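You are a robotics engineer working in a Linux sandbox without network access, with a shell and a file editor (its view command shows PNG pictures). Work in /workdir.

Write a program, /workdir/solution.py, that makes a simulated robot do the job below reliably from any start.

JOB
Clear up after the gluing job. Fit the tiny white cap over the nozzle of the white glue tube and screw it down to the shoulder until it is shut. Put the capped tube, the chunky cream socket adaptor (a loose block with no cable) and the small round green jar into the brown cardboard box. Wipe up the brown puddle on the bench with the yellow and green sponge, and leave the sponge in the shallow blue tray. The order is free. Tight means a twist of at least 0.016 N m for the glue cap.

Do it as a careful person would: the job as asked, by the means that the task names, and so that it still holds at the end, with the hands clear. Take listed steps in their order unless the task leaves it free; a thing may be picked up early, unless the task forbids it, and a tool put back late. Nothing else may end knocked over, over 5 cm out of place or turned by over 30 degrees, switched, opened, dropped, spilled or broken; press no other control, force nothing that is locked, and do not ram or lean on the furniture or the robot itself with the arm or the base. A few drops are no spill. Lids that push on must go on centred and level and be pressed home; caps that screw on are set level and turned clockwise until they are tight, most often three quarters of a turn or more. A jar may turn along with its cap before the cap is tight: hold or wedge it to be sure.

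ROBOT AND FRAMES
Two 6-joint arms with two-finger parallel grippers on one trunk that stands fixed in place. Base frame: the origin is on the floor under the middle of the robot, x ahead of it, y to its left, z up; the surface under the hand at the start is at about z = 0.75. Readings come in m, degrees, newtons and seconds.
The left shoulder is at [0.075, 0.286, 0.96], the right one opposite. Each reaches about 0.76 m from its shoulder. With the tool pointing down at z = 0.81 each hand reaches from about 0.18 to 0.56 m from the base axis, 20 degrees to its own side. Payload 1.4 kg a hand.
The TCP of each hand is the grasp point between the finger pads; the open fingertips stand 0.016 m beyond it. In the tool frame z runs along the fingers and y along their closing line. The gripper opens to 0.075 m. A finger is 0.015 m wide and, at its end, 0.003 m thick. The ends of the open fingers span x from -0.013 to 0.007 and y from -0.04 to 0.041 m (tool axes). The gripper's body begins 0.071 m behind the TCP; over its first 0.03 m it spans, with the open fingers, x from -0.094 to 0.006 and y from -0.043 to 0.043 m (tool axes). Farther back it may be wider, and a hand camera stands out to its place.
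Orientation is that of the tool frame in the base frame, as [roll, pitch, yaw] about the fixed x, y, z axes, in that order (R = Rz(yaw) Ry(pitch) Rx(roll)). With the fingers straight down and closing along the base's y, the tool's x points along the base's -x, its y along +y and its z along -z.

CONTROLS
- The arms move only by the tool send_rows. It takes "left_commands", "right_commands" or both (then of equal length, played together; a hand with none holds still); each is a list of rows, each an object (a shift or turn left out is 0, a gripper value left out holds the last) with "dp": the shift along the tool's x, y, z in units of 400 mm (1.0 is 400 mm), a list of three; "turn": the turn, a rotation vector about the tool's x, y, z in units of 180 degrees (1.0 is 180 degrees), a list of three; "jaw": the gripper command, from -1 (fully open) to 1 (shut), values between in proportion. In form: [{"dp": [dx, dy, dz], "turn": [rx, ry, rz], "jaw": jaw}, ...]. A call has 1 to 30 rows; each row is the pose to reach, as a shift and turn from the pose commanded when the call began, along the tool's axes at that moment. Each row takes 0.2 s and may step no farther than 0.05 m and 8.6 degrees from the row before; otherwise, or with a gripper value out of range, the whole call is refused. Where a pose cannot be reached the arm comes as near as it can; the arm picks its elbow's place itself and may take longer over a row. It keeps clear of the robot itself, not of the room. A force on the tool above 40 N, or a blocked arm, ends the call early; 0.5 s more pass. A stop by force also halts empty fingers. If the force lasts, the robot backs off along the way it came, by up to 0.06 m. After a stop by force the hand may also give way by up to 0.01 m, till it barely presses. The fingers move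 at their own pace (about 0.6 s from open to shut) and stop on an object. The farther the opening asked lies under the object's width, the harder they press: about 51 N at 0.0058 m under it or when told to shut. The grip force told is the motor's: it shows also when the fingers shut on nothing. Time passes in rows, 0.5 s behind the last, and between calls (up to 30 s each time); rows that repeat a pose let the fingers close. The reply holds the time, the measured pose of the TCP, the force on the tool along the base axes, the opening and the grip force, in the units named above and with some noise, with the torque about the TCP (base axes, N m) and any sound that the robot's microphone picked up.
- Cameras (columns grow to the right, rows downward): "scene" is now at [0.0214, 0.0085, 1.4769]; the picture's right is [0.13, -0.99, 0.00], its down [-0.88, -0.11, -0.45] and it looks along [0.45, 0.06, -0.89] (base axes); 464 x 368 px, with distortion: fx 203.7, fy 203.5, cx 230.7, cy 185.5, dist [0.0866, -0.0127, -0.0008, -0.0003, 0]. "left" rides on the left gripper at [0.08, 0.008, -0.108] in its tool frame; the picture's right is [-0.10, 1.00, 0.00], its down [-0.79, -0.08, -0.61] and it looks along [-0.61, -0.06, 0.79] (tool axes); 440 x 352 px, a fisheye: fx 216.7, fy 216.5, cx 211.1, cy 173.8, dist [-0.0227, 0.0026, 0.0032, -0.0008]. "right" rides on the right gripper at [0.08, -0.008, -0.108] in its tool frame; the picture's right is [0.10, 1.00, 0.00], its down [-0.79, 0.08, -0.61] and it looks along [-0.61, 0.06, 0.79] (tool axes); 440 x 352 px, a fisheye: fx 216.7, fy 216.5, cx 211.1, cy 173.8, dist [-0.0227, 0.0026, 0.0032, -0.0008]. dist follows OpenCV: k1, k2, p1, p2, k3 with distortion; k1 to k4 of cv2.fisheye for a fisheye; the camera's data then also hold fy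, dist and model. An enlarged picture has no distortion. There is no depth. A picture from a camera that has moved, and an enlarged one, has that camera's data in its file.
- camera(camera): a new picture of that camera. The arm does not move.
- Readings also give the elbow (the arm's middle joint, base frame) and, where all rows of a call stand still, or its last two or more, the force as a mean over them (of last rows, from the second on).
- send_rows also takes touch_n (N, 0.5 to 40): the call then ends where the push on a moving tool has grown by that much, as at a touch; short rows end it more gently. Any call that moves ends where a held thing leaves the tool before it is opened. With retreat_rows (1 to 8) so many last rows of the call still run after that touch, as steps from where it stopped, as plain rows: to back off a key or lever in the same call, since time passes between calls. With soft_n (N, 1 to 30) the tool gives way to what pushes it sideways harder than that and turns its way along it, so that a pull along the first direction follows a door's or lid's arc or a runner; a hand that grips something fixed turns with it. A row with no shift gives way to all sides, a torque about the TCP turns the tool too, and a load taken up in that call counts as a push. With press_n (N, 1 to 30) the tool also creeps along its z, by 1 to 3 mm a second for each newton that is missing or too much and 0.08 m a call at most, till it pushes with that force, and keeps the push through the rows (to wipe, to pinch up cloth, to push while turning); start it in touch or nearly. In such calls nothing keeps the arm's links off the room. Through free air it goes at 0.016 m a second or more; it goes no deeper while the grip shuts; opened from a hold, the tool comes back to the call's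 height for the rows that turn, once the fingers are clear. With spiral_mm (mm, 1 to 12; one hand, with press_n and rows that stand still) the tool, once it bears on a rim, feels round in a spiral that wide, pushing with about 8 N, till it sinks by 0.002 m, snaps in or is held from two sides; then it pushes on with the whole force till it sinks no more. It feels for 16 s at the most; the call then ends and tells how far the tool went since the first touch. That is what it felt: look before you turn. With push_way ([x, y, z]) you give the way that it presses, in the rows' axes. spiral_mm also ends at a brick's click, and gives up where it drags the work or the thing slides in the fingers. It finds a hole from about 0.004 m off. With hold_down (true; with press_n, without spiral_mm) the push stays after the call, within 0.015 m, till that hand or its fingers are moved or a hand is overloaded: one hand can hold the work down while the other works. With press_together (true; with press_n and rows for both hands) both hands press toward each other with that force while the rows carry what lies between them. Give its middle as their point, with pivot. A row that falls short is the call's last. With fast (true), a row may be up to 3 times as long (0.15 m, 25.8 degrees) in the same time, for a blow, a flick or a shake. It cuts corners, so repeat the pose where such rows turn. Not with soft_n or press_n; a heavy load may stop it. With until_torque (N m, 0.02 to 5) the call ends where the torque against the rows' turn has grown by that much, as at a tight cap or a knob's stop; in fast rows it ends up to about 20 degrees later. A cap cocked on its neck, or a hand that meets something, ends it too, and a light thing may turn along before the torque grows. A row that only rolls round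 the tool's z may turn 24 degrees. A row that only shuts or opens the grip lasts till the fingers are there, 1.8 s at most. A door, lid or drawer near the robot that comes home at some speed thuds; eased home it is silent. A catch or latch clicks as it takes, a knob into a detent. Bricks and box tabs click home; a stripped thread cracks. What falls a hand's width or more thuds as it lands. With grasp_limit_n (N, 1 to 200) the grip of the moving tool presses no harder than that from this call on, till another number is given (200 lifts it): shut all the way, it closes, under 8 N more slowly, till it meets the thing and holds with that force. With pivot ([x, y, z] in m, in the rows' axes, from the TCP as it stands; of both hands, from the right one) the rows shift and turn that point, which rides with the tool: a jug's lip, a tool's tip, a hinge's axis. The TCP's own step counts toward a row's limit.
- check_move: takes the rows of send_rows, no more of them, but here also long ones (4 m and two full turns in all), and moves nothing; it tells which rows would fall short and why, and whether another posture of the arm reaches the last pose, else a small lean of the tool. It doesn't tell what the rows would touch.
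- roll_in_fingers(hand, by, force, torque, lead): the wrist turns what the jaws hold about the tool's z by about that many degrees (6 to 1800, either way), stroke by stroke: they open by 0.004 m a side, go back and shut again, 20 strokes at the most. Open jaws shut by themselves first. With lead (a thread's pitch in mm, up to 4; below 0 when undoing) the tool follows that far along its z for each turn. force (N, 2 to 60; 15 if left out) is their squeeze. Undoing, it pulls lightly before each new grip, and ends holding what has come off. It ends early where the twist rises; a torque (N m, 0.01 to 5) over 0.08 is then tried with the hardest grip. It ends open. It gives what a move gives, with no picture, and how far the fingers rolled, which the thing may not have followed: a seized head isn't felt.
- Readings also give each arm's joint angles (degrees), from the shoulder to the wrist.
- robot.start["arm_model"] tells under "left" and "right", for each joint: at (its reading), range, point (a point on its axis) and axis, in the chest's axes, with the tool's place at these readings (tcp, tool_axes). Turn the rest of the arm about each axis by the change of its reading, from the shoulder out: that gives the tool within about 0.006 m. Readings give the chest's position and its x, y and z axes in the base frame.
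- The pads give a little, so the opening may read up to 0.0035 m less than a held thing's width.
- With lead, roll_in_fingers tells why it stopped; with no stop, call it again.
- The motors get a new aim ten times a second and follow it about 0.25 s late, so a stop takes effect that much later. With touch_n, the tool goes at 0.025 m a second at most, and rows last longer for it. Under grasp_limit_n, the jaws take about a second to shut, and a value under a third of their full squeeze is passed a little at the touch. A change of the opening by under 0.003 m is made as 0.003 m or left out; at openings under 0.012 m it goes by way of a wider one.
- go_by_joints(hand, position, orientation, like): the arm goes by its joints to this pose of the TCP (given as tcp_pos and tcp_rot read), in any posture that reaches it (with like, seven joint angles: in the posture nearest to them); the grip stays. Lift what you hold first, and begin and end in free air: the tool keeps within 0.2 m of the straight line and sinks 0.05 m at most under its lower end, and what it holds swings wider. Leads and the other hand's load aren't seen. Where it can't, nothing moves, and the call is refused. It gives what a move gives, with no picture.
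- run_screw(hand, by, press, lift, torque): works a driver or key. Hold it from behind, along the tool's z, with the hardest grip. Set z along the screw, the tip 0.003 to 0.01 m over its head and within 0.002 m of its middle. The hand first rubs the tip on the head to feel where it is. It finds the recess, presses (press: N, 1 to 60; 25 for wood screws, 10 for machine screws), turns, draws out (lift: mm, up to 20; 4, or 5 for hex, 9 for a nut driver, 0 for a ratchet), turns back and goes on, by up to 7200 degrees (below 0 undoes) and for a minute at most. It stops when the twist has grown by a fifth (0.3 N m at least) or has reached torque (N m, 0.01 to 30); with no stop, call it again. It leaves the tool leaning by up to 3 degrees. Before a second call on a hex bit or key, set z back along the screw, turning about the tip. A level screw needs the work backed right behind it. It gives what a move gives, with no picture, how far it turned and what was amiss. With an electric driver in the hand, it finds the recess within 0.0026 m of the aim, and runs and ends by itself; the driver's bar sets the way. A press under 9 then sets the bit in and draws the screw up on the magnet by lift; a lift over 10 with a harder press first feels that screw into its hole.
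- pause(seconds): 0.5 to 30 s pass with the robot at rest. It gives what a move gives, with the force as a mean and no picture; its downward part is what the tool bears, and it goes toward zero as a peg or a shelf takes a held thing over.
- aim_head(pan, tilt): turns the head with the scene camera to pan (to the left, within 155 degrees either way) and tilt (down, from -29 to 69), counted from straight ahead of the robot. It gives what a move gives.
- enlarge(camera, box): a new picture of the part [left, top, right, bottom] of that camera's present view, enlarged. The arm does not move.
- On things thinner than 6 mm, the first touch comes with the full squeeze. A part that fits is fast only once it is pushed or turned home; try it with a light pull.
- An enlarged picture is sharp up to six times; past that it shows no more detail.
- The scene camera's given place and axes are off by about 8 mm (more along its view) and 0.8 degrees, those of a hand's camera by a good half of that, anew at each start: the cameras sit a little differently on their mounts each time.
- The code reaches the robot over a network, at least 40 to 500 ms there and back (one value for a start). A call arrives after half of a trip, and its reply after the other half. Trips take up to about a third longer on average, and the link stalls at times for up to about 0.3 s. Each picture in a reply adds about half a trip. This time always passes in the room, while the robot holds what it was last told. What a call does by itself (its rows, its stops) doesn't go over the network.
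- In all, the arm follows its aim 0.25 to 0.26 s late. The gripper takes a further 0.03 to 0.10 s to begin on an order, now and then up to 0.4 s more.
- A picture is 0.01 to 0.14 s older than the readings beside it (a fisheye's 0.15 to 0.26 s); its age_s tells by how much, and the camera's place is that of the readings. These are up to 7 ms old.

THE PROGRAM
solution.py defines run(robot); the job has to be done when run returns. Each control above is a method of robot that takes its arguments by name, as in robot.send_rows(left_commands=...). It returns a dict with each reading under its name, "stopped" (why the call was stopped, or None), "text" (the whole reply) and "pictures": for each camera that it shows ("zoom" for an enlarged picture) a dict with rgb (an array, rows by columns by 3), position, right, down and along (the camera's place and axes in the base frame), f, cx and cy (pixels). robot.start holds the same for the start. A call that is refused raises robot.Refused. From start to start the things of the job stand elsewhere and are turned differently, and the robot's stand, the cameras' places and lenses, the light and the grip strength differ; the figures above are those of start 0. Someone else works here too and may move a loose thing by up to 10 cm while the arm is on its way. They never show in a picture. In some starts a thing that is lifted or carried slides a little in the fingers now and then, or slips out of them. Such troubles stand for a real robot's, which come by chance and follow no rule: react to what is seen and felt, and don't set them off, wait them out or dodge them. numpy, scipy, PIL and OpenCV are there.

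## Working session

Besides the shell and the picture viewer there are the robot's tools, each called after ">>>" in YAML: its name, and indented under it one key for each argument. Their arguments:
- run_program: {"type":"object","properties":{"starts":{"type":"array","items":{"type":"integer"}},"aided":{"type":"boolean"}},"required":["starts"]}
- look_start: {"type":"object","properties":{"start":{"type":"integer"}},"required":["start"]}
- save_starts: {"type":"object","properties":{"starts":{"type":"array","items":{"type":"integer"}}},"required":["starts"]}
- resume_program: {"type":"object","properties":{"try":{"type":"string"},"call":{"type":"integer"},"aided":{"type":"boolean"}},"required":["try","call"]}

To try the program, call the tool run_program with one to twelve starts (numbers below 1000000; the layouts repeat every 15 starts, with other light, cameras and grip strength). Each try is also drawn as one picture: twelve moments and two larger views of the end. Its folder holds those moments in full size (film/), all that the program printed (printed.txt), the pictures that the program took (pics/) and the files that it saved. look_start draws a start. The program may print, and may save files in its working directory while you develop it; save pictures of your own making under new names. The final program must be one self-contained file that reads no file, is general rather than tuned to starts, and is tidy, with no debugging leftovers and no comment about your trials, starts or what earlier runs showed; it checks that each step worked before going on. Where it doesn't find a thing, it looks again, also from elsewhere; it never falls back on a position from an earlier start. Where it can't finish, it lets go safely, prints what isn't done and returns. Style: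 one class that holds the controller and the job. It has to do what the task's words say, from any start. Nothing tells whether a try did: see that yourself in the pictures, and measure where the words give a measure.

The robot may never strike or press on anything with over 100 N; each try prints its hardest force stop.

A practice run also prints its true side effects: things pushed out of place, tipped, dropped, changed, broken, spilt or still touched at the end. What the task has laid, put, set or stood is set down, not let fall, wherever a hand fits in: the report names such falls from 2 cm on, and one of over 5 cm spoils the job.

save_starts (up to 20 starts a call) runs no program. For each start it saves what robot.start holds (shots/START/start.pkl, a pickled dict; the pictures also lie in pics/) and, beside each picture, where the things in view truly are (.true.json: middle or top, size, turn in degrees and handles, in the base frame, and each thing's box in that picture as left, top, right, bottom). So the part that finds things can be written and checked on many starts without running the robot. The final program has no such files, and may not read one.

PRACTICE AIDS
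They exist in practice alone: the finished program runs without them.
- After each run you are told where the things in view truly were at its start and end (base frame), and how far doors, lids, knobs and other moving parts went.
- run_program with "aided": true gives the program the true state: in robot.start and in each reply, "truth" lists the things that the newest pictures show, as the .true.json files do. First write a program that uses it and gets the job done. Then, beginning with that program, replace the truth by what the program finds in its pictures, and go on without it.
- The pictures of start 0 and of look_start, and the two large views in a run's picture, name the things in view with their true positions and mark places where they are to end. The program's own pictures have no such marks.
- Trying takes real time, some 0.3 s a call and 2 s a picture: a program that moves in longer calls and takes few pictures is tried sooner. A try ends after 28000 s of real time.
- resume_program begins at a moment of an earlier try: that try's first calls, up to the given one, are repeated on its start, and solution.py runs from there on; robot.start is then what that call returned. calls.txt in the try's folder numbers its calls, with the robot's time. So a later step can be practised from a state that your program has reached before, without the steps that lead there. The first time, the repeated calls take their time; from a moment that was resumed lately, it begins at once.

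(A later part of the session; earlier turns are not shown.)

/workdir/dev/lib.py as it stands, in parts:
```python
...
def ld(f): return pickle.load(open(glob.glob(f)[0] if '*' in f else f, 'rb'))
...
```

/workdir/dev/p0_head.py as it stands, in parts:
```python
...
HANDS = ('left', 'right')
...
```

```bash
cd /workdir; ls; ls dev runs; wc -l dev/*.py; cat dev/mk.sh; cat dev/p0_head.py
```

```text
__pycache__
dev
pics
runs
shots
solution.py
start0
dev:
base.py
dev.py
e1.py
e2.py
e3.py
e4.py
e5.py
e6.py
geo.py
kin.py
lib.py
mk.sh
mos.py
p0_head.py
p1_core.py
p2_fing.py
p3_move.py
t1.py
t2.py
x_common.py

runs:
002_start1
003_start0
004_start0
005_start0
006_start0
007_start0
008_start0
008_start1
008_start2
   41 dev/base.py
   44 dev/dev.py
   16 dev/e1.py
   27 dev/e2.py
   25 dev/e3.py
   44 dev/e4.py
   37 dev/e5.py
   20 dev/e6.py
   39 dev/geo.py
   45 dev/kin.py
   10 dev/lib.py
   14 dev/mos.py
  169 dev/p0_head.py
  198 dev/p1_core.py
   19 dev/p2_fing.py
   70 dev/p3_move.py
   27 dev/t1.py
   22 dev/t2.py
   15 dev/x_common.py
  882 total
#!/bin/bash
cd /workdir/dev; cat p[0-8]_*.py dev.py "$@" > ../solution.py; python3 -m py_compile ../solution.py
"""Clears a repair bench after a gluing job: caps the glue tube, boxes three things and wipes up a puddle.

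Poses are (position, rotation matrix) pairs. The head camera's top view of the bench defines the working frame.
The arms' own readings are some degrees off, so each hand is located in that frame by matching what its camera
sees of the bench against the top view.
"""
from types import SimpleNamespace

import cv2
import numpy as np
from scipy import ndimage, optimize
from scipy.spatial.transform import Rotation

HANDS = ('left', 'right')
BENCH = 0.75
AREA = (0.20, 0.72, -0.58, 0.56)
PIXEL = 0.0008
UP = np.array([0.0, 0.0, 1.0])
DOWN = np.diag([-1.0, 1.0, -1.0])
PARK = {'left': (np.array([0.22, 0.47, 1.0]), DOWN), 'right': (np.array([0.22, -0.50, 1.0]), DOWN)}
FULL_OPENING = 0.075
TIP = 0.016


def unit(v):
    v = np.asarray(v, float)
    return v / np.linalg.norm(v, axis=-1, keepdims=True)


def turn(axis, degrees):
    return cv2.Rodrigues(unit(axis) * np.radians(degrees))[0]


def rotvec(matrix):
    return Rotation.from_matrix(matrix).as_rotvec()


def heading(degrees):
    return np.array([np.cos(np.radians(degrees)), np.sin(np.radians(degrees)), 0.0])


def frame(z, x):
    """The rotation with this z axis whose x axis lies nearest to x."""
    z = unit(z)
    x = unit(np.asarray(x, float) - z * np.dot(x, z))
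    return np.array([x, np.cross(z, x), z]).T


def make_view(picture):
    axes = np.array([picture['right'], picture['down'], picture['along']]).T
    lens = np.array([[picture['f'], 0, picture['cx']], [0, picture.get('fy', picture['f']), picture['cy']], [0, 0, 1.0]])
    return SimpleNamespace(rgb=picture['rgb'], pos=np.array(picture['position'], float), lens=lens,
                           rot=Rotation.from_matrix(axes).as_matrix(), model=picture.get('model'),
                           dist=np.array(picture.get('dist', np.zeros(4)), float))


def placed(view, pos, rot):
    return SimpleNamespace(**{**vars(view), 'pos': pos, 'rot': rot})


def project(view, points):
    points = np.asarray(points, float)
    local = (points.reshape(-1, 3) - view.pos) @ view.rot
    k = view.dist
    if view.model == 'fisheye':
        r = np.hypot(local[:, 0], local[:, 1]) + 1e-12
        t = np.arctan2(r, local[:, 2])
        xy = local[:, :2] * (t * np.polyval([k[3], k[2], k[1], k[0], 1], t * t) / r)[:, None]
    else:
        xy = local[:, :2] / np.maximum(local[:, 2:], 1e-6)
        if view.model:
            r2 = np.minimum((xy ** 2).sum(1), 4)
            xy = xy * np.polyval([k[1], k[0], 1], r2)[:, None]
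    return (xy * np.diag(view.lens)[:2] + view.lens[:2, 2]).reshape(points.shape[:-1] + (2,))


def rays(view, pixels):
    pixels = np.asarray(pixels, float)
    undistort = cv2.fisheye.undistortPoints if view.model == 'fisheye' else cv2.undistortPoints
    flat = undistort(np.ascontiguousarray(pixels.reshape(-1, 1, 2)), view.lens, view.dist).reshape(-1, 2)
    return unit(np.c_[flat, np.ones(len(flat))] @ view.rot.T).reshape(pixels.shape[:-1] + (3,))


def on_plane(view, pixels, height):
    ray = rays(view, pixels)
    return view.pos + ray * (height - view.pos[2]) / ray[..., 2:]


def plan_points(pixels, area=AREA, pixel=PIXEL, height=BENCH):
    pixels = np.asarray(pixels, float)
    return np.stack([area[1] - pixels[..., 1] * pixel, area[3] - pixels[..., 0] * pixel,
                     np.full(pixels.shape[:-1], height)], -1)


def plan_pixels(points, area=AREA, pixel=PIXEL):
    points = np.asarray(points, float)
    return np.stack([area[3] - points[..., 1], area[1] - points[..., 0]], -1) / pixel


def top_view(view, area=AREA, pixel=PIXEL, height=BENCH):
    """The picture laid onto a level plane, and the mask of the part that it covers."""
    rows, cols = round((area[1] - area[0]) / pixel), round((area[3] - area[2]) / pixel)
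    grid = np.stack(np.meshgrid(np.arange(cols), np.arange(rows)), -1)
    uv = project(view, plan_points(grid, area, pixel, height)).astype(np.float32)
    seen = (uv > 1).all(-1) & (uv < np.array(view.rgb.shape[1::-1]) - 2).all(-1)
    uv[~seen] = -9
    return cv2.remap(view.rgb, uv[..., 0], uv[..., 1], cv2.INTER_CUBIC), seen


def gray(rgb):
    return cv2.cvtColor(rgb, cv2.COLOR_RGB2GRAY)


def sample(image, pixels):
    """The image's values at these pixels (any array shape, last axis u and v)."""
    flat = np.float32(pixels).reshape(-1, pixels.shape[-2], 2)
    values = cv2.remap(image, flat[..., 0], flat[..., 1], cv2.INTER_LINEAR, borderMode=cv2.BORDER_REPLICATE)
    return values.reshape(pixels.shape[:-1] + image.shape[2:])


def search(score, start, spread, rounds=14, count=300):
    """Maximises a score, which takes one parameter set per row, by narrowing a cloud of guesses."""
    random = np.random.default_rng(0)
    mean, cover = np.array(start, float), np.diag(np.square(spread))
    best, top = mean, -np.inf
    for _ in range(rounds):
        guesses = mean + random.standard_normal((count, len(mean))) @ np.linalg.cholesky(cover).T
        guesses[0], guesses[1] = best, mean
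        values = score(guesses)
        order = np.argsort(-values)[:count // 10]
        best, top = guesses[order[0]], values[order[0]]
        mean = guesses[order].mean(0)
        cover = 0.3 * cover + 0.7 * np.cov(guesses[order].T)
    return best, float(top)


def log_gray(view, blur):
    return cv2.GaussianBlur(np.log(np.float32(gray(view.rgb)) + 8), (0, 0), blur)


def contrast(view, image, points, outward, gap):
    """How much higher the image is just outside each edge point than just inside it."""
    return sample(image, project(view, points + outward * gap)) - sample(image, project(view, points - outward * gap))


def round_body(view, base, axis, rims, walls, count=14):
    """Edge points and their outward directions for bodies of revolution, one per row of base and axis.

    A rim is (height, radius, from, to), in degrees from the side that faces the camera; a wall is
    (height, radius, height, radius) and gives both sides of the outline.
    """
    side = unit(np.cross(axis, view.pos - base))[:, None]
    base, axis = base[:, None], axis[:, None]
    front = np.cross(side, axis)
    points, outward = [], []
    for height, radius, first, last in rims:
        angle = np.radians(np.linspace(first, last, count))[:, None]
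        radial = np.cos(angle) * front + np.sin(angle) * side
        points.append(base + height * axis + radius * radial)
        sight = unit(points[-1] - view.pos)
        across = unit(np.cross(np.cross(axis, radial), sight))
        outward.append(across * np.sign((across * radial).sum(-1, keepdims=True)))
    for low, wide, high, narrow in walls:
        part = np.linspace(0, 1, count // 2)[:, None]
        for sign in (1, -1):
            points.append(base + (low + (high - low) * part) * axis + sign * (wide + (narrow - wide) * part) * side)
            outward.append(np.broadcast_to(sign * side, points[-1].shape))
    return np.concatenate(points, 1), np.concatenate(outward, 1)
```

```bash
cd /workdir; cat dev/p1_core.py dev/p2_fing.py dev/p3_move.py
```

```text
class Job:
    def __init__(self, robot):
        self.robot = robot
        self.state = dict(robot.start)
        self.command = {hand: self.reading(hand) for hand in HANDS}
        self.jaw = {hand: -1.0 for hand in HANDS}
        self.offset = {hand: (np.zeros(3), np.eye(3)) for hand in HANDS}
        self.arm = {hand: self.arm_model(hand) for hand in HANDS}
        self.eye = {hand: make_view(robot.start['pictures'][hand]) for hand in HANDS}
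        self.mount = {}
        for hand, view in self.eye.items():
            pos, rot = self.reading(hand)
            self.mount[hand] = (rot.T @ (view.pos - pos), rot.T @ view.rot)
        self.sift = cv2.SIFT_create(contrastThreshold=0.01)

    # ---- arms

    def call(self, control, **arguments):
        reply = getattr(self.robot, control)(**arguments)
        self.state.update(reply)
        return reply

    def reading(self, hand):
        rot = Rotation.from_euler('xyz', self.state[hand + '_tcp_rot'], degrees=True).as_matrix()
        return np.array(self.state[hand + '_tcp_pos'], float), rot

    def pose(self, hand):
        """Where the tool is in the working frame."""
        (pos, rot), (shift, twist) = self.reading(hand), self.offset[hand]
        return pos + shift, rot @ twist

    def as_read(self, hand, pos, rot):
        shift, twist = self.offset[hand]
        return np.asarray(pos, float) - shift, rot @ twist.T

    def width(self, hand):
        return self.state[hand + '_width']

    def joints(self, hand):
        return np.radians(np.delete(self.state[hand + '_joint angles'], 2))

    def arm_model(self, hand):
        model, chest = self.state['arm_model'][hand], np.array(self.state['chest position'])
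        at, limits, points, axes = (np.delete(np.array(model[key]), 2, 0) for key in ('at', 'range', 'point', 'axis'))
        limits[2, 0] = 30.0
        return SimpleNamespace(at=np.radians(at), limits=np.radians(limits), points=points + chest, axes=unit(axes),
                               pos=model['tcp'] + chest,
                               rot=Rotation.from_matrix(np.array(model['tool_axes']).T).as_matrix())

    def forward(self, hand, angles):
        arm, rot, shift, points, axes = self.arm[hand], np.eye(3), np.zeros(3), [], []
        for point, axis, angle in zip(arm.points, arm.axes, angles - arm.at):
            points.append(rot @ point + shift)
            axes.append(rot @ axis)
            step = cv2.Rodrigues(axis * angle)[0]
            shift, rot = shift + rot @ (point - step @ point), rot @ step
        return rot @ arm.pos + shift, rot @ arm.rot, np.array(points), np.array(axes)

    def inverse(self, hand, pos, rot, seed=None):
        """Joint angles that give this reading, or None."""
        arm = self.arm[hand]
        angles = arm.at if seed is None else seed
        for _ in range(40):
            at, axes_now, points, axes = self.forward(hand, angles)
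            error = np.r_[pos - at, 0.2 * cv2.Rodrigues(rot @ axes_now.T)[0].ravel()]
            if np.linalg.norm(error) < 2e-5:
                return angles
            jacobian = np.vstack([np.cross(axes, at - points).T, 0.2 * axes.T])
            step = np.linalg.solve(jacobian.T @ jacobian + 1e-5 * np.eye(6), jacobian.T @ error)
            angles = np.clip(angles + step * min(1, 0.5 / np.abs(step).max()), *arm.limits.T)
        return None

    def margin(self, hand, pos, rot):
        """Degrees that the nearest joint has left at this pose; negative when it is out of reach."""
        angles = self.inverse(hand, *self.as_read(hand, pos, rot))
        return -1.0 if angles is None else np.degrees(np.abs(self.arm[hand].limits - angles[:, None]).min())

    def play(self, paths, **options):
        """Sends each hand along its list of (position, rotation, jaw), given as readings. Returns why it stopped."""
        length = max(map(len, paths.values()))
        for first in range(0, length, 30):
            rows = {}
            for hand, path in paths.items():
                origin, axes = self.command[hand]
                part = (path + path[-1:] * length)[first:min(first + 30, length)]
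                rows[hand + '_commands'] = [dict(dp=(axes.T @ (pos - origin) / 0.4).tolist(), jaw=float(jaw),
                                                 turn=(rotvec(axes.T @ rot) / np.pi).tolist()) for pos, rot, jaw in part]
                self.command[hand], self.jaw[hand] = part[-1][:2], part[-1][2]
            stopped = self.call('send_rows', **rows, **options)['stopped']
            for hand in paths:
                (pos, rot), (aim, axes) = self.reading(hand), self.command[hand]
                if stopped or np.linalg.norm(pos - aim) > 0.02 or np.linalg.norm(rotvec(rot.T @ axes)) > 0.06:
                    self.command[hand] = pos, rot
            if stopped:
                return stopped
        return None

    def line(self, hand, poses, step=0.04, opening=None):
        """Rows through these working-frame poses, in straight lines."""
        jaw = self.jaw[hand] if opening is None else 1 - 2 * np.clip(opening / FULL_OPENING, 0, 1)
        path, (origin, axes) = [], self.command[hand]
        for pose in poses:
            pos, rot = self.as_read(hand, *pose)
            spin = rotvec(rot @ axes.T)
            count = int(max(np.linalg.norm(pos - origin) / step, np.degrees(np.linalg.norm(spin)) / 8)) + 1
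            for part in np.arange(1, count + 1) / count:
                path.append((origin + (pos - origin) * part, cv2.Rodrigues(spin * part)[0] @ axes, jaw))
            origin, axes = pos, rot
        return path

    def move(self, hand, *poses, step=0.04, opening=None, **options):
        return self.play({hand: self.line(hand, poses, step, opening)}, **options)

    def grip(self, hand, opening, force=None):
        options = {} if force is None else {'grasp_limit_n': force}
        row = (*self.command[hand], 1 - 2 * np.clip(opening / FULL_OPENING, 0, 1))
        self.play({hand: [row] * 3}, **options)
        return self.width(hand)

    def park(self, *hands):
        self.play({hand: self.line(hand, [PARK[hand]]) for hand in hands})

    # ---- cameras

    def zoom(self, camera, box):
        return make_view(self.call('enlarge', camera=camera, box=[int(round(v)) for v in box])['pictures']['zoom'])

    def head_zoom(self, points):
        """An enlarged head picture that holds these points."""
        uv = project(self.head, points)
        middle, half = (uv.min(0) + uv.max(0)) / 2, max(np.ptp(uv, axis=0).max() / 2, 38)
        size = np.array(self.head.rgb.shape[1::-1])
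        return self.zoom('scene', np.r_[np.maximum(middle - half, 0), np.minimum(middle + half, size)])

    def survey(self):
        """Makes the top view of the bench."""
        self.call('aim_head', pan=0, tilt=58)
        self.head = make_view(self.call('camera', camera='scene')['pictures']['scene'])
        self.tiles, self.plan = [], None
        edges = np.linspace(AREA[2], AREA[3], 4)
        for index in (0, 2, 1):
            view = self.head_zoom([(x, y, BENCH) for x in (AREA[0] + 0.04, AREA[1]) for y in edges[index:index + 2]])
            image, seen = top_view(view)
            self.plan = image if self.plan is None else np.where(seen[..., None], image, self.plan)
            self.tiles.append(view)
        keys, self.descriptors = self.sift.detectAndCompute(gray(self.plan), None)
        self.landmarks = plan_points([key.pt for key in keys])

    def hand_view(self, hand, target=None, half=110):
        """An enlarged picture of a hand's camera round a point, placed in the working frame."""
        whole = placed(self.eye[hand], *self.camera_pose(hand))
        size = np.array(whole.rgb.shape[1::-1])
        middle = np.clip(whole.lens[:2, 2] - (0, 60) if target is None else project(whole, target), half, size - half)
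        return placed(self.zoom(hand, np.r_[middle - half, middle + half]), *self.camera_pose(hand))

    def camera_pose(self, hand):
        (pos, rot), (place, axes) = self.pose(hand), self.mount[hand]
        return pos + rot @ place, rot @ axes

    def register(self, hand, view):
        """Corrects the hand's pose, and the view's with it, by the bench marks that the view shows."""
        image, seen = top_view(view)
        if seen.sum() < 5000:
            return False
        keys, descriptors = self.sift.detectAndCompute(gray(image), cv2.erode(np.uint8(seen), np.ones((7, 7))))
        if len(keys) < 20:
            return False
        points = plan_points([key.pt for key in keys])
        near = np.flatnonzero(((self.landmarks > points.min(0) - 0.04) & (self.landmarks < points.max(0) + 0.04)).all(1))
        pairs = cv2.BFMatcher().knnMatch(descriptors, self.descriptors[near], k=2)
        pairs = np.array([(p[0].queryIdx, near[p[0].trainIdx]) for p in pairs
                          if len(p) == 2 and p[0].distance < 0.85 * p[1].distance]).reshape(-1, 2).astype(int)
        points, marks = points[pairs[:, 0]], self.landmarks[pairs[:, 1]]
        close = np.linalg.norm(points - marks, axis=1) < 0.06
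        if close.sum() < 20:
            return False
        points, marks = points[close], marks[close]
        agree = cv2.findHomography(points[:, :2], marks[:, :2], cv2.RANSAC, 0.0009)[1].ravel() > 0
        if agree.sum() < 20:
            return False
        local, marks = (points[agree] - view.pos) @ view.rot, marks[agree]

        def misfit(change):
            ray = local @ (cv2.Rodrigues(change[3:])[0] @ view.rot).T
            pos = view.pos + change[:3]
            hit = pos + ray * (BENCH - pos[2]) / ray[:, 2:]
            return np.r_[(hit - marks)[:, :2].ravel() / 0.0004, change[:3] / 0.01, change[3:] / 0.05]

        change = optimize.least_squares(misfit, np.zeros(6), loss='soft_l1', x_scale=0.01).x
        if np.linalg.norm(change[:3]) > 0.04 or np.linalg.norm(change[3:]) > 0.2:
            return False
        view.pos, view.rot = view.pos + change[:3], cv2.Rodrigues(change[3:])[0] @ view.rot
        (place, axes), (pos, rot) = self.mount[hand], self.reading(hand)
        tool = view.rot @ axes.T
        self.offset[hand] = (view.pos - tool @ place - pos, rot.T @ tool)
        self.matched = int(agree.sum())
        return True

    def fit_fingers(self, hand, view):
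        """The shift of the hand's camera, in tool axes, that lays the fingertips' outline onto the picture."""
        points, outward = [], []
        for sign in (1, -1):
            face = np.array([0.0, sign * (self.width(hand) / 2 + 0.0004), TIP])
            for first, last, normal in (((6.5, 0, 0), (-3, 0, 0), (0, -1, 0)),
                                        ((7.1, 0.3, 0), (7.1, 1.0, 0), (1, 0, 0)),
                                        ((7.6, 1.3, 0), (7.6, 2.1, 0), (1, 0, 0)),
                                        ((6.8, 3.15, 0), (5.5, 3.8, 0), (0.45, 0.9, 0))):
                points.append(face + np.linspace(first, last, 8) * (0.001, 0.001 * sign, 0.001))
                outward += [np.multiply(normal, (1, sign, 1))] * 8
        points, outward = np.concatenate(points), np.array(outward)
        view, shift = placed(view, *self.mount[hand]), np.zeros(3)
        for gap, spread, count in ((0.0012, 0.004, 1500), (0.0004, 0.0007, 300)):
            image = log_gray(view, gap * 2000)
            shift, quality = search(lambda s: np.tanh(contrast(view, image, points - s[:, None], outward, gap) / 0.6).mean(1),
                                    shift, [spread] * 3, count=count)
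        return shift, quality

    def solve(self, hand, pos, rot):
        """Joint angles for a working-frame pose, or None."""
        for roll in (0, -90, 90):
            angles = self.inverse(hand, *self.as_read(hand, pos, rot), np.radians([15, 45, 80, 45, 90, roll]))
            if angles is not None:
                return angles
        return None

    def swing(self, hand, pose, opening=None):
        """Rows to a pose along a straight line in joint space."""
        goal, start = self.solve(hand, *pose), self.joints(hand)
        shift, twist = self.offset[hand]
        between = [] if goal is None else [self.forward(hand, start + (goal - start) * part)[:2]
                                           for part in np.linspace(0, 1, int(np.abs(goal - start).max() / 0.25) + 2)[1:-1]]
        return self.line(hand, [(pos + shift, rot @ twist) for pos, rot in between] + [pose], opening=opening)

    def trim(self, hand, pos, tolerance=0.0006, tries=6):
        """Removes the error across the tool's axis with the two wrist joints, which stick the least."""
        for _ in range(tries):
            now, rot = self.pose(hand)
            error = (rot.T @ (pos - now))[:2]
            if np.linalg.norm(error) < tolerance:
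                break
            angles = self.inverse(hand, *self.command[hand], self.joints(hand))
            if angles is None:
                break
            at, _, points, axes = self.forward(hand, angles)
            effect = (np.cross(axes[3:5], at - points[3:5]) @ rot)[:, :2].T
            angles = angles.copy()
            angles[3:5] += np.clip(np.linalg.solve(effect, error), -0.03, 0.03)
            self.play({hand: [(*self.forward(hand, angles)[:2], self.jaw[hand])]})
        return pos - self.pose(hand)[0]

    def calibrate(self, hand, view):
        shift, quality = self.fit_fingers(hand, view)
        self.mount[hand] = (self.mount[hand][0] + shift, self.mount[hand][1])
        print('  fingers', hand, mm(shift), quality)

    def fit_cap(self, view, guess, spread):
        def score(guesses):
            base = np.c_[guesses, np.full(len(guesses), BENCH)]
            points, outward = round_body(view, base, np.broadcast_to(UP, base.shape),
                                         [(0.0044, 0.0056, -140, 140), (0.019, 0.002, -180, 154), (0.0044, 0.0024, -80, 80)],
                                         [(0.006, 0.0024, 0.017, 0.002)])
            sign = np.repeat([-1, -1, 1, 1], 14)
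            return np.tanh(sign * contrast(view, image, points, outward, gap) / 0.12).mean(1)
        for gap, spread, count in ((0.001, spread, 1500), (0.0003, 0.0005, 100)):
            image = log_gray(view, gap * view.lens[0, 0] / np.linalg.norm(view.pos - np.r_[guess[:2], BENCH]) * 0.5)
            guess, quality = search(score, guess[:2], [spread] * 2, count=count, rounds=8)
        return np.r_[guess, BENCH], quality

    def nudge(self, hand, shift, step=0.01, **options):
        """Shifts the commanded pose, so that the lag of the joints carries over."""
        origin, axes = self.command[hand]
        count = int(np.linalg.norm(shift) / step) + 1
        return self.play({hand: [(origin + shift * part / count, axes, self.jaw[hand]) for part in range(1, count + 1)]},
                         **options)

    def approach(self, hand, pos, rot, way=None, tolerance=0.0008):
        """Comes to a pose in stages along one way, so that friction holds the joints back equally each time."""
        way = rot[:, 2] if way is None else way
        self.move(hand, (pos - way * 0.018, rot), step=0.02)
        self.nudge(hand, pos - way * 0.007 - self.pose(hand)[0])
        for _ in range(4):
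            error = pos - self.pose(hand)[0]
            if error @ way < 0.0012:
                break
            self.nudge(hand, error if error @ way > 0.004 else way * (error @ way))
        return self.trim(hand, pos, tolerance)
```

```bash
cd /workdir; cat dev/dev.py dev/x_common.py dev/e4.py dev/e6.py dev/lib.py dev/mos.py
```

```text
import pickle, time
np.set_printoptions(suppress=True, precision=4, linewidth=200)
def mm(v): return np.round(np.asarray(v) * 1000, 1)
class Dev(Job):
    count = 0
    verbose = True
    def __init__(self, robot):
        self.truth = {}
        self.note(robot.start)
        super().__init__(robot)
    def note(self, reply):
        for t in reply.get('truth') or []:
            if 'centre' in t: self.truth[t['name']] = t
    def call(self, control, **a):
        r = super().call(control, **a)
        self.count += 1
        self.note(r)
        if control not in ('enlarge', 'camera', 'aim_head') and self.verbose:
            hands = [h for h in HANDS if h + '_commands' in a or a.get('hand') == h]
            for h in hands:
                p, R = self.reading(h)
                print('#%d %.0fs %s %s' % (self.count, r['clock'], control, h[0]), 'at', mm(self.pose(h)[0]), 'err', mm(p - self.command[h][0]), 'F', r[h + '_ft_force'], 'w', r[h + '_width'], r[h + '_gripper_force'], r['stopped'] or '', {k: v for k, v in a.items() if 'commands' not in k} or '')
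            extra = [l for l in r['text'].split('\n') if not l.startswith(('left_', 'right_', 'left joints', 'right joints', 'chest', 'head', 'clock'))]
            if extra: print('    TEXT', extra)
        return r
    def register(self, hand, view):
        ok = super().register(hand, view)
        print('  reg', hand, ok and self.matched, mm(self.offset[hand][0]), np.degrees(rotvec(self.offset[hand][1])).round(2))
        return ok
    def keep(self, tag, **data):
        pickle.dump(dict(data, truth=dict(self.truth), pose={h: self.pose(h) for h in HANDS}, mount=dict(self.mount), state={k: v for k, v in self.state.items() if k not in ('pictures', 'text')}), open('k%03d_%s.pkl' % (self.count, tag), 'wb'))
    def tr(self, *names):
        for n in names:
            t = self.truth.get(n)
            if t: print('  truth', n, t['centre'], 'yaw', t.get('yaw'), 'tilt', t.get('tilt'), t.get('foot_top_z'))
    def checkpoint(self, **extra):
        d = {k: v for k, v in self.__dict__.items() if k not in ('robot', 'sift')}
        pickle.dump((d, extra), open('cp%03d.pkl' % self.count, 'wb')); print('checkpoint', self.count)
    @classmethod
    def resume(cls, robot, path):
        self = cls.__new__(cls); d, extra = pickle.load(open(path, 'rb'))
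        self.__dict__.update(d); self.robot = robot; self.sift = cv2.SIFT_create(contrastThreshold=0.01)
        return self, SimpleNamespace(**extra)
def T(j, name): return np.array(j.truth[name]['centre'])
TUBE, CAP, ADP = 'screen glue tube', 'glue cap', 'cream socket adaptor'
def look(j, h, tag, target=None, half=110):
    v = j.hand_view(h, target, half)
    if half > 70: j.register(h, v)
    j.keep(tag, view=v); return v
def grasp_rot(j, h, p, closing, lean_max=30):
    best = None
    for lean in range(0, lean_max + 1, 3):
        for s in (1, -1):
            rad = unit(np.r_[p[:2] - j.arm[h].points[0][:2], 0])
            R = turn(np.cross(rad, UP), lean) @ frame(-UP, s * np.cross(closing, -UP))
            m = min(j.margin(h, p, R), j.margin(h, p - R[:, 2] * 0.04, R))
            if m > 5 and (best is None or m > best[0]): best = (m, R)
        if best: return best[1]
def run(robot):
    j = Dev(robot)
    j.park('left', 'right'); j.survey()
    c = T(j, ADP)
    j.play({'right': j.swing('right', (c + [-0.10, -0.06, 0.12], DOWN))})
    v = j.hand_view('right', j.pose('right')[0], 75); j.calibrate('right', v)
    v = look(j, 'right', 'r')
    cap = T(j, CAP) * [1, 1, 0] + [0, 0, BENCH]
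    v = look(j, 'right', 'rcap', cap, 37)
    cm, q = j.fit_cap(v, cap, 0.007); off = cm - cap; print('cap', mm(cm), q, mm(off))
    tube = T(j, TUBE) + off
    g = np.array([tube[0], tube[1] - 0.005, 0.790 + TIP + 0.001])
    R = grasp_rot(j, 'right', g, np.array([1., 0, 0])); print(R)
    j.play({'right': j.swing('right', (g - R[:, 2] * 0.05, R), opening=0.06)})
    look(j, 'right', 'r')
    j.move('right', (g, R), step=0.02); print(mm(j.trim('right', g)))
    j.grip('right', 0, 10); look(j, 'right', 'rg', g, 70); j.tr(TUBE, ADP)
    j.move('right', (g + [0, 0, 0.015], R))
    spot = np.array([c[0] - 0.105, c[1] + 0.06, g[2]])
    j.move('right', (spot + [0, 0, 0.015], R), (spot - [0, 0, 0.041], R), step=0.015)
    j.grip('right', 0.055); j.move('right', (spot + [0, 0, 0.04], R)); look(j, 'right', 'r'); j.tr(TUBE, ADP)
    j.play({'right': j.swing('right', (np.array([0.36, -0.28, 0.9]), DOWN))})
    tube = T(j, TUBE) + off; n = -heading(j.truth[TUBE]['yaw']); n = n * np.sign(-n[1])
    g = tube + n * 0.012; g[2] = BENCH + TIP + 0.002
    R = frame(-UP, -n)
    j.play({'left': j.swing('left', (g + [0, 0, 0.08], R))})
    v = j.hand_view('left', j.pose('left')[0], 75); j.calibrate('left', v)
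    look(j, 'left', 'l'); look(j, 'left', 'ltube', tube, 60)
    j.move('left', (g, R), step=0.02, opening=0.06); print(mm(j.trim('left', g)))
    j.grip('left', 0, 15); look(j, 'left', 'lg', g, 70); j.tr(TUBE)
    j.move('left', (g + [0, 0, 0.07], R), step=0.02)
    G = np.array([c[0] - 0.09, c[1] - 0.03, 0.86]); rad = unit(np.r_[G[:2] - np.array([0.06, 0.3]), 0])
    RL = turn(np.cross(UP, rad), 28) @ frame(rad, -UP)
    j.play({'left': j.swing('left', (G - rad * 0.12 + [0, 0, 0.03], RL))})
    look(j, 'left', 'lp', j.pose('left')[0], 70); j.tr(TUBE)
    g = cm + [0, 0, 0.0065 + TIP]
    R = grasp_rot(j, 'right', g, np.array([1., 0, 0])); print(R)
    j.play({'right': j.swing('right', (g - R[:, 2] * 0.035, R), opening=0.025)})
    look(j, 'right', 'r'); v = look(j, 'right', 'rcap', cm, 37)
    cm, q = j.fit_cap(v, cm, 0.003); print('cap', mm(cm), q); g = cm + [0, 0, 0.0065 + TIP]
    j.move('right', (g, R), step=0.01); print(mm(j.trim('right', g)))
    look(j, 'right', 'rcap', cm, 37)
    j.grip('right', 0, 15); look(j, 'right', 'rcapg', cm, 37); j.tr(CAP)
    j.move('right', (g + [0, 0, 0.05], R), step=0.02); look(j, 'right', 'rcapg', j.pose('right')[0] + R[:, 2] * 0.012, 37); j.tr(CAP)
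def run(robot):
    j = Dev(robot); j.verbose = False
    rng = np.random.default_rng(1); log = []
    for pl, pr in (([0.36, 0.2, 0.9], [0.45, -0.2, 0.86]), ([0.46, 0.3, 0.87], [0.33, -0.25, 0.87])):
        j.play({'left': j.swing('left', (np.array(pl), DOWN)), 'right': j.swing('right', (np.array(pr), DOWN))})
        q0 = {h: j.inverse(h, *j.command[h], j.joints(h)) for h in HANDS}
        q = dict(q0); sg = {h: np.ones(6) for h in HANDS}
        for k in range(48):
            paths = {}; n = (1, 3, 6)[k // 16]
            for h in HANDS:
                if k % 4 == 0:
                    sg[h] = np.where(np.abs(q[h] - q0[h]) > 0.03, -np.sign(q[h] - q0[h]), rng.choice([-1, 1], 6)); d = np.full(6, 2.5)
                else: d = rng.uniform(0.2, 1.8, 6)
                nq = q[h] + np.radians(sg[h] * d * [0.6, 1, 1, 1, 0.8, 1])
                m = max(n, 2 if k % 4 == 0 else 1)
                paths[h] = [(*j.forward(h, q[h] + (nq - q[h]) * i / m)[:2], -1.0) for i in range(1, m + 1)]; q[h] = nq
            st = j.play(paths)
            if st or 'reach' in j.state['text']: print(k, j.state['text'][-300:])
            for h in HANDS: log.append((h, k, n, q[h], j.inverse(h, *j.reading(h), j.joints(h)), sg[h], j.joints(h)))
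    pickle.dump(log, open('lag.pkl', 'wb'))
import glob, pickle, sys, os
src = ''.join(open(f).read() for f in sorted(glob.glob('/workdir/dev/p[0-8]_*.py')))
exec(compile(src, 'lib_src', 'exec'), globals())
np.set_printoptions(suppress=True, precision=4, linewidth=200)
from mos import mosaic
def mm(v): return np.round(np.asarray(v) * 1000, 1)
def ld(f): return pickle.load(open(glob.glob(f)[0] if '*' in f else f, 'rb'))
def offline(start=0):
    return Job(SimpleNamespace(start=ld('/workdir/shots/%d/start.pkl' % start)))
def show(ims, cols=3, scale=1.0): mosaic([np.ascontiguousarray(i[..., ::-1]) if i.ndim == 3 else cv2.cvtColor(i, cv2.COLOR_GRAY2BGR) for i in ims], '/tmp/a.png', cols, scale)
import sys, cv2, numpy as np
def mosaic(files, out, cols=3, scale=1.0, label=True):
    ims=[cv2.imread(f) if isinstance(f,str) else f for f in files]
    ims=[cv2.resize(i,None,fx=scale,fy=scale,interpolation=cv2.INTER_CUBIC if scale>1 else cv2.INTER_AREA) for i in ims]
    H=max(i.shape[0] for i in ims); W=max(i.shape[1] for i in ims)
    rows=(len(ims)+cols-1)//cols
    M=np.zeros((rows*H,cols*W,3),np.uint8)
    for k,i in enumerate(ims):
        y,x=k//cols*H,k%cols*W
        M[y:y+i.shape[0],x:x+i.shape[1]]=i
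        if label and isinstance(files[k],str): cv2.putText(M,files[k][-24:-4],(x+3,y+12),0,0.4,(0,0,255),1)
    cv2.imwrite(out,M)
if __name__=='__main__':
    mosaic(sys.argv[3:], '/tmp/a.png', int(sys.argv[1]), float(sys.argv[2]))
```

View /workdir/start0/pics/000_scene.png

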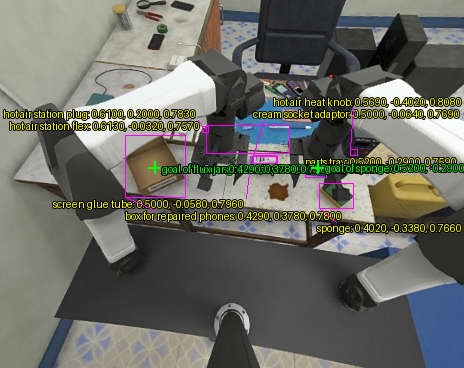

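```bash
cd /workdir; ls runs/007_start0 runs/007_start0/pics | head -80; cat runs/007_start0/calls.txt | head -90; cat dev/e5.py
```

```text
runs/007_start0:
calls.txt
cp029.pkl
film
film.png
k009_r.pkl
k010_rcap.pkl
k012_r.pkl
k023_rg.pkl
k028_r.pkl
k032_l.pkl
k039_lg.pkl
k050_lg.pkl
k065_lg.pkl
k077_lg.pkl
k088_lg.pkl
k099_lg.pkl
pics
printed.txt
solution.py

runs/007_start0/pics:
000_left.json
000_left.png
000_right.json
000_right.png
000_scene.json
000_scene.png
003_scene.json
003_scene.png
004_zoom.json
004_zoom.png
005_zoom.json
005_zoom.png
006_zoom.json
006_zoom.png
009_zoom.json
009_zoom.png
010_zoom.json
010_zoom.png
011_zoom.json
011_zoom.png
013_zoom.json
013_zoom.png
026_zoom.json
026_zoom.png
033_zoom.json
033_zoom.png
037_zoom.json
037_zoom.png
038_zoom.json
038_zoom.png
047_zoom.json
047_zoom.png
051_left.json
051_left.png
060_zoom.json
060_zoom.png
065_left.json
065_left.png
078_zoom.json
078_zoom.png
083_left.json
083_left.png
093_zoom.json
093_zoom.png
097_left.json
097_left.png
106_zoom.json
106_zoom.png
110_left.json
110_left.png
119_zoom.json
119_zoom.png
122_left.json
122_left.png
1 2.8 s send_rows
2 4.1 s aim_head
3 4.3 s camera
4 4.6 s enlarge
5 5.1 s enlarge
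6 5.5 s enlarge
7 9.5 s send_rows
8 9.7 s enlarge
9 10.1 s enlarge
10 10.8 s enlarge
11 14.1 s send_rows
12 14.4 s enlarge
13 15.9 s send_rows
14 16.8 s send_rows
15 18.0 s send_rows
16 18.9 s send_rows
17 19.8 s send_rows
18 20.7 s send_rows
19 21.6 s send_rows
20 22.6 s send_rows
21 23.5 s send_rows
22 26.2 s send_rows
23 26.4 s enlarge
24 27.4 s send_rows
25 30.7 s send_rows
26 32.2 s send_rows
27 33.5 s send_rows
28 33.7 s enlarge
29 37.2 s send_rows
30 41.7 s send_rows
31 41.9 s enlarge
32 42.4 s enlarge
33 44.0 s send_rows
34 45.0 s send_rows
35 46.1 s send_rows
36 47.0 s send_rows
37 51.3 s send_rows
38 52.7 s send_rows
39 52.9 s enlarge
40 54.3 s send_rows
41 55.8 s send_rows
42 56.9 s send_rows
43 57.2 s camera
44 58.7 s send_rows
45 60.0 s send_rows
46 61.1 s send_rows
47 62.1 s send_rows
48 66.3 s send_rows
49 67.7 s send_rows
50 67.8 s enlarge
51 69.3 s send_rows
52 70.8 s send_rows
53 71.9 s send_rows
54 72.1 s camera
55 73.7 s send_rows
56 75.0 s send_rows
57 76.1 s send_rows
58 77.0 s send_rows
59 77.9 s send_rows
60 78.8 s send_rows
61 80.0 s send_rows
62 81.0 s send_rows
63 85.4 s send_rows
64 86.7 s send_rows
65 86.9 s enlarge
66 88.3 s send_rows
67 89.8 s send_rows
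68 91.0 s send_rows
69 91.2 s camera
70 92.2 s send_rows
71 93.5 s send_rows
72 94.7 s send_rows
73 95.5 s send_rows
74 96.5 s send_rows
75 100.8 s send_rows
76 102.1 s send_rows
77 102.3 s enlarge
78 103.7 s send_rows
79 105.2 s send_rows
80 106.2 s send_rows
81 106.4 s camera
82 107.5 s send_rows
83 108.8 s send_rows
84 109.9 s send_rows
85 110.8 s send_rows
86 113.9 s send_rows
87 115.2 s send_rows
88 115.5 s enlarge
89 116.8 s send_rows
90 118.4 s send_rows
def run(robot):
    j = Dev(robot)
    j.park('left', 'right'); j.survey()
    c = T(j, ADP)
    j.play({'right': j.swing('right', (c + [-0.10, -0.06, 0.12], DOWN))})
    v = j.hand_view('right', j.pose('right')[0], 75); j.calibrate('right', v)
    v = look(j, 'right', 'r')
    cap = T(j, CAP) * [1, 1, 0] + [0, 0, BENCH]
    v = look(j, 'right', 'rcap', cap, 37)
    cm, q = j.fit_cap(v, cap, 0.007); off = cm - cap; print('cap', mm(cm), q, mm(off))
    tube = T(j, TUBE) + off
    g = np.array([tube[0], tube[1] - 0.005, 0.791 + TIP + 0.001])
    R = grasp_rot(j, 'right', g, np.array([1., 0, 0]))
    j.play({'right': j.swing('right', (g - R[:, 2] * 0.05, R), opening=0.055)})
    look(j, 'right', 'r')
    print(mm(j.approach('right', g, R)))
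    j.grip('right', 0, 10); look(j, 'right', 'rg', g, 70); j.tr(TUBE, ADP)
    j.move('right', (g + [0, 0, 0.025], R))
    spot = np.array([c[0] - 0.105, c[1] + 0.06, g[2]])
    j.move('right', (spot + [0, 0, 0.025], R), (spot - [0, 0, 0.043], R), step=0.015)
    j.grip('right', 0.055); j.move('right', (spot + [0, 0, 0.04], R)); look(j, 'right', 'r'); j.tr(TUBE, ADP)
    j.play({'right': j.swing('right', (np.array([0.36, -0.28, 0.9]), DOWN))})
    j.checkpoint(off=off, cm=cm)
    j.verbose = False
    for k, (along, force) in enumerate(((0.012, 15), (0.012, 15), (0.02, 10), (0.0, 10), (0.012, 25), (0.02, 25))):
        tube = T(j, TUBE) + off; n = -heading(j.truth[TUBE]['yaw']); n = n * np.sign(-n[1])
        g = tube + n * along; g[2] = BENCH + TIP + 0.0015
        R = frame(-UP, -n)
        j.play({'left': j.swing('left', (g + [0, 0, 0.07], R), opening=0.075)})
        if k == 0: v = j.hand_view('left', j.pose('left')[0], 75); j.calibrate('left', v); look(j, 'left', 'l')
        print('approach', mm(j.approach('left', g, R)))
        w = j.grip('left', 0, force); print(along, force, w, j.state['left_gripper_force'])
        print(j.move('left', (g + [0, 0, 0.05], R), step=0.02), j.width('left'), mm(j.pose('left')[0]))
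        look(j, 'left', 'lg', g, 70); j.tr(TUBE)
        if j.width('left') > 0.02:
            j.move('left', (g - [0, 0, 0.003], R), step=0.02)
        j.grip('left', 0.06); j.move('left', (g + [0, 0, 0.05], R)); j.call('camera', camera='left'); j.tr(TUBE)
```

```bash
cd /workdir/dev; cat > /tmp/lag.py <<'E'
from lib import *
for s in (0,1,2):
    L = ld('/workdir/runs/008_start%d/lag.pkl'%s)
    for h in HANDS:
        for part in (0,1):
            rows=[r for r in L if r[0]==h][part*48:part*48+48]
            e=np.degrees(np.array([r[3]-r[4] for r in rows])); sg=np.array([r[5] for r in rows]); k=np.array([r[1] for r in rows])
            print(s,h,part,'+',np.round([e[sg[:,i]>0,i].mean() for i in range(6)],2),'sd',np.round([e[sg[:,i]>0,i].std() for i in range(6)],2),'-',np.round([e[sg[:,i]<0,i].mean() for i in range(6)],2),'sd',np.round([e[sg[:,i]<0,i].std() for i in range(6)],2))
L = ld('/workdir/runs/008_start0/lag.pkl')
rows=[r for r in L if r[0]=='right'][:48]
for a,b in zip(rows[:-1],rows[1:]):
    print(b[1],b[2],np.degrees(b[3]-a[3]).round(2),np.degrees(b[3]-b[4]).round(2))
E
PYTHONPATH=. python3 /tmp/lag.py
```

```text
Traceback (most recent call last):
  File "/tmp/lag.py", line 1, in <module>
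    from lib import *
  File "/workdir/dev/lib.py", line 3, in <module>
    exec(compile(src, 'lib_src', 'exec'), globals())
    ~~~~^^^^^^^^^^^^^^^^^^^^^^^^^^^^^^^^^^^^^^^^^^^^
  File "lib_src", line 9, in <module>
    return Job(SimpleNamespace(start=ld('/workdir/shots/%d/start.pkl' % start)))
    ^^^^^^
ModuleNotFoundError: No module named 'cv2'
```

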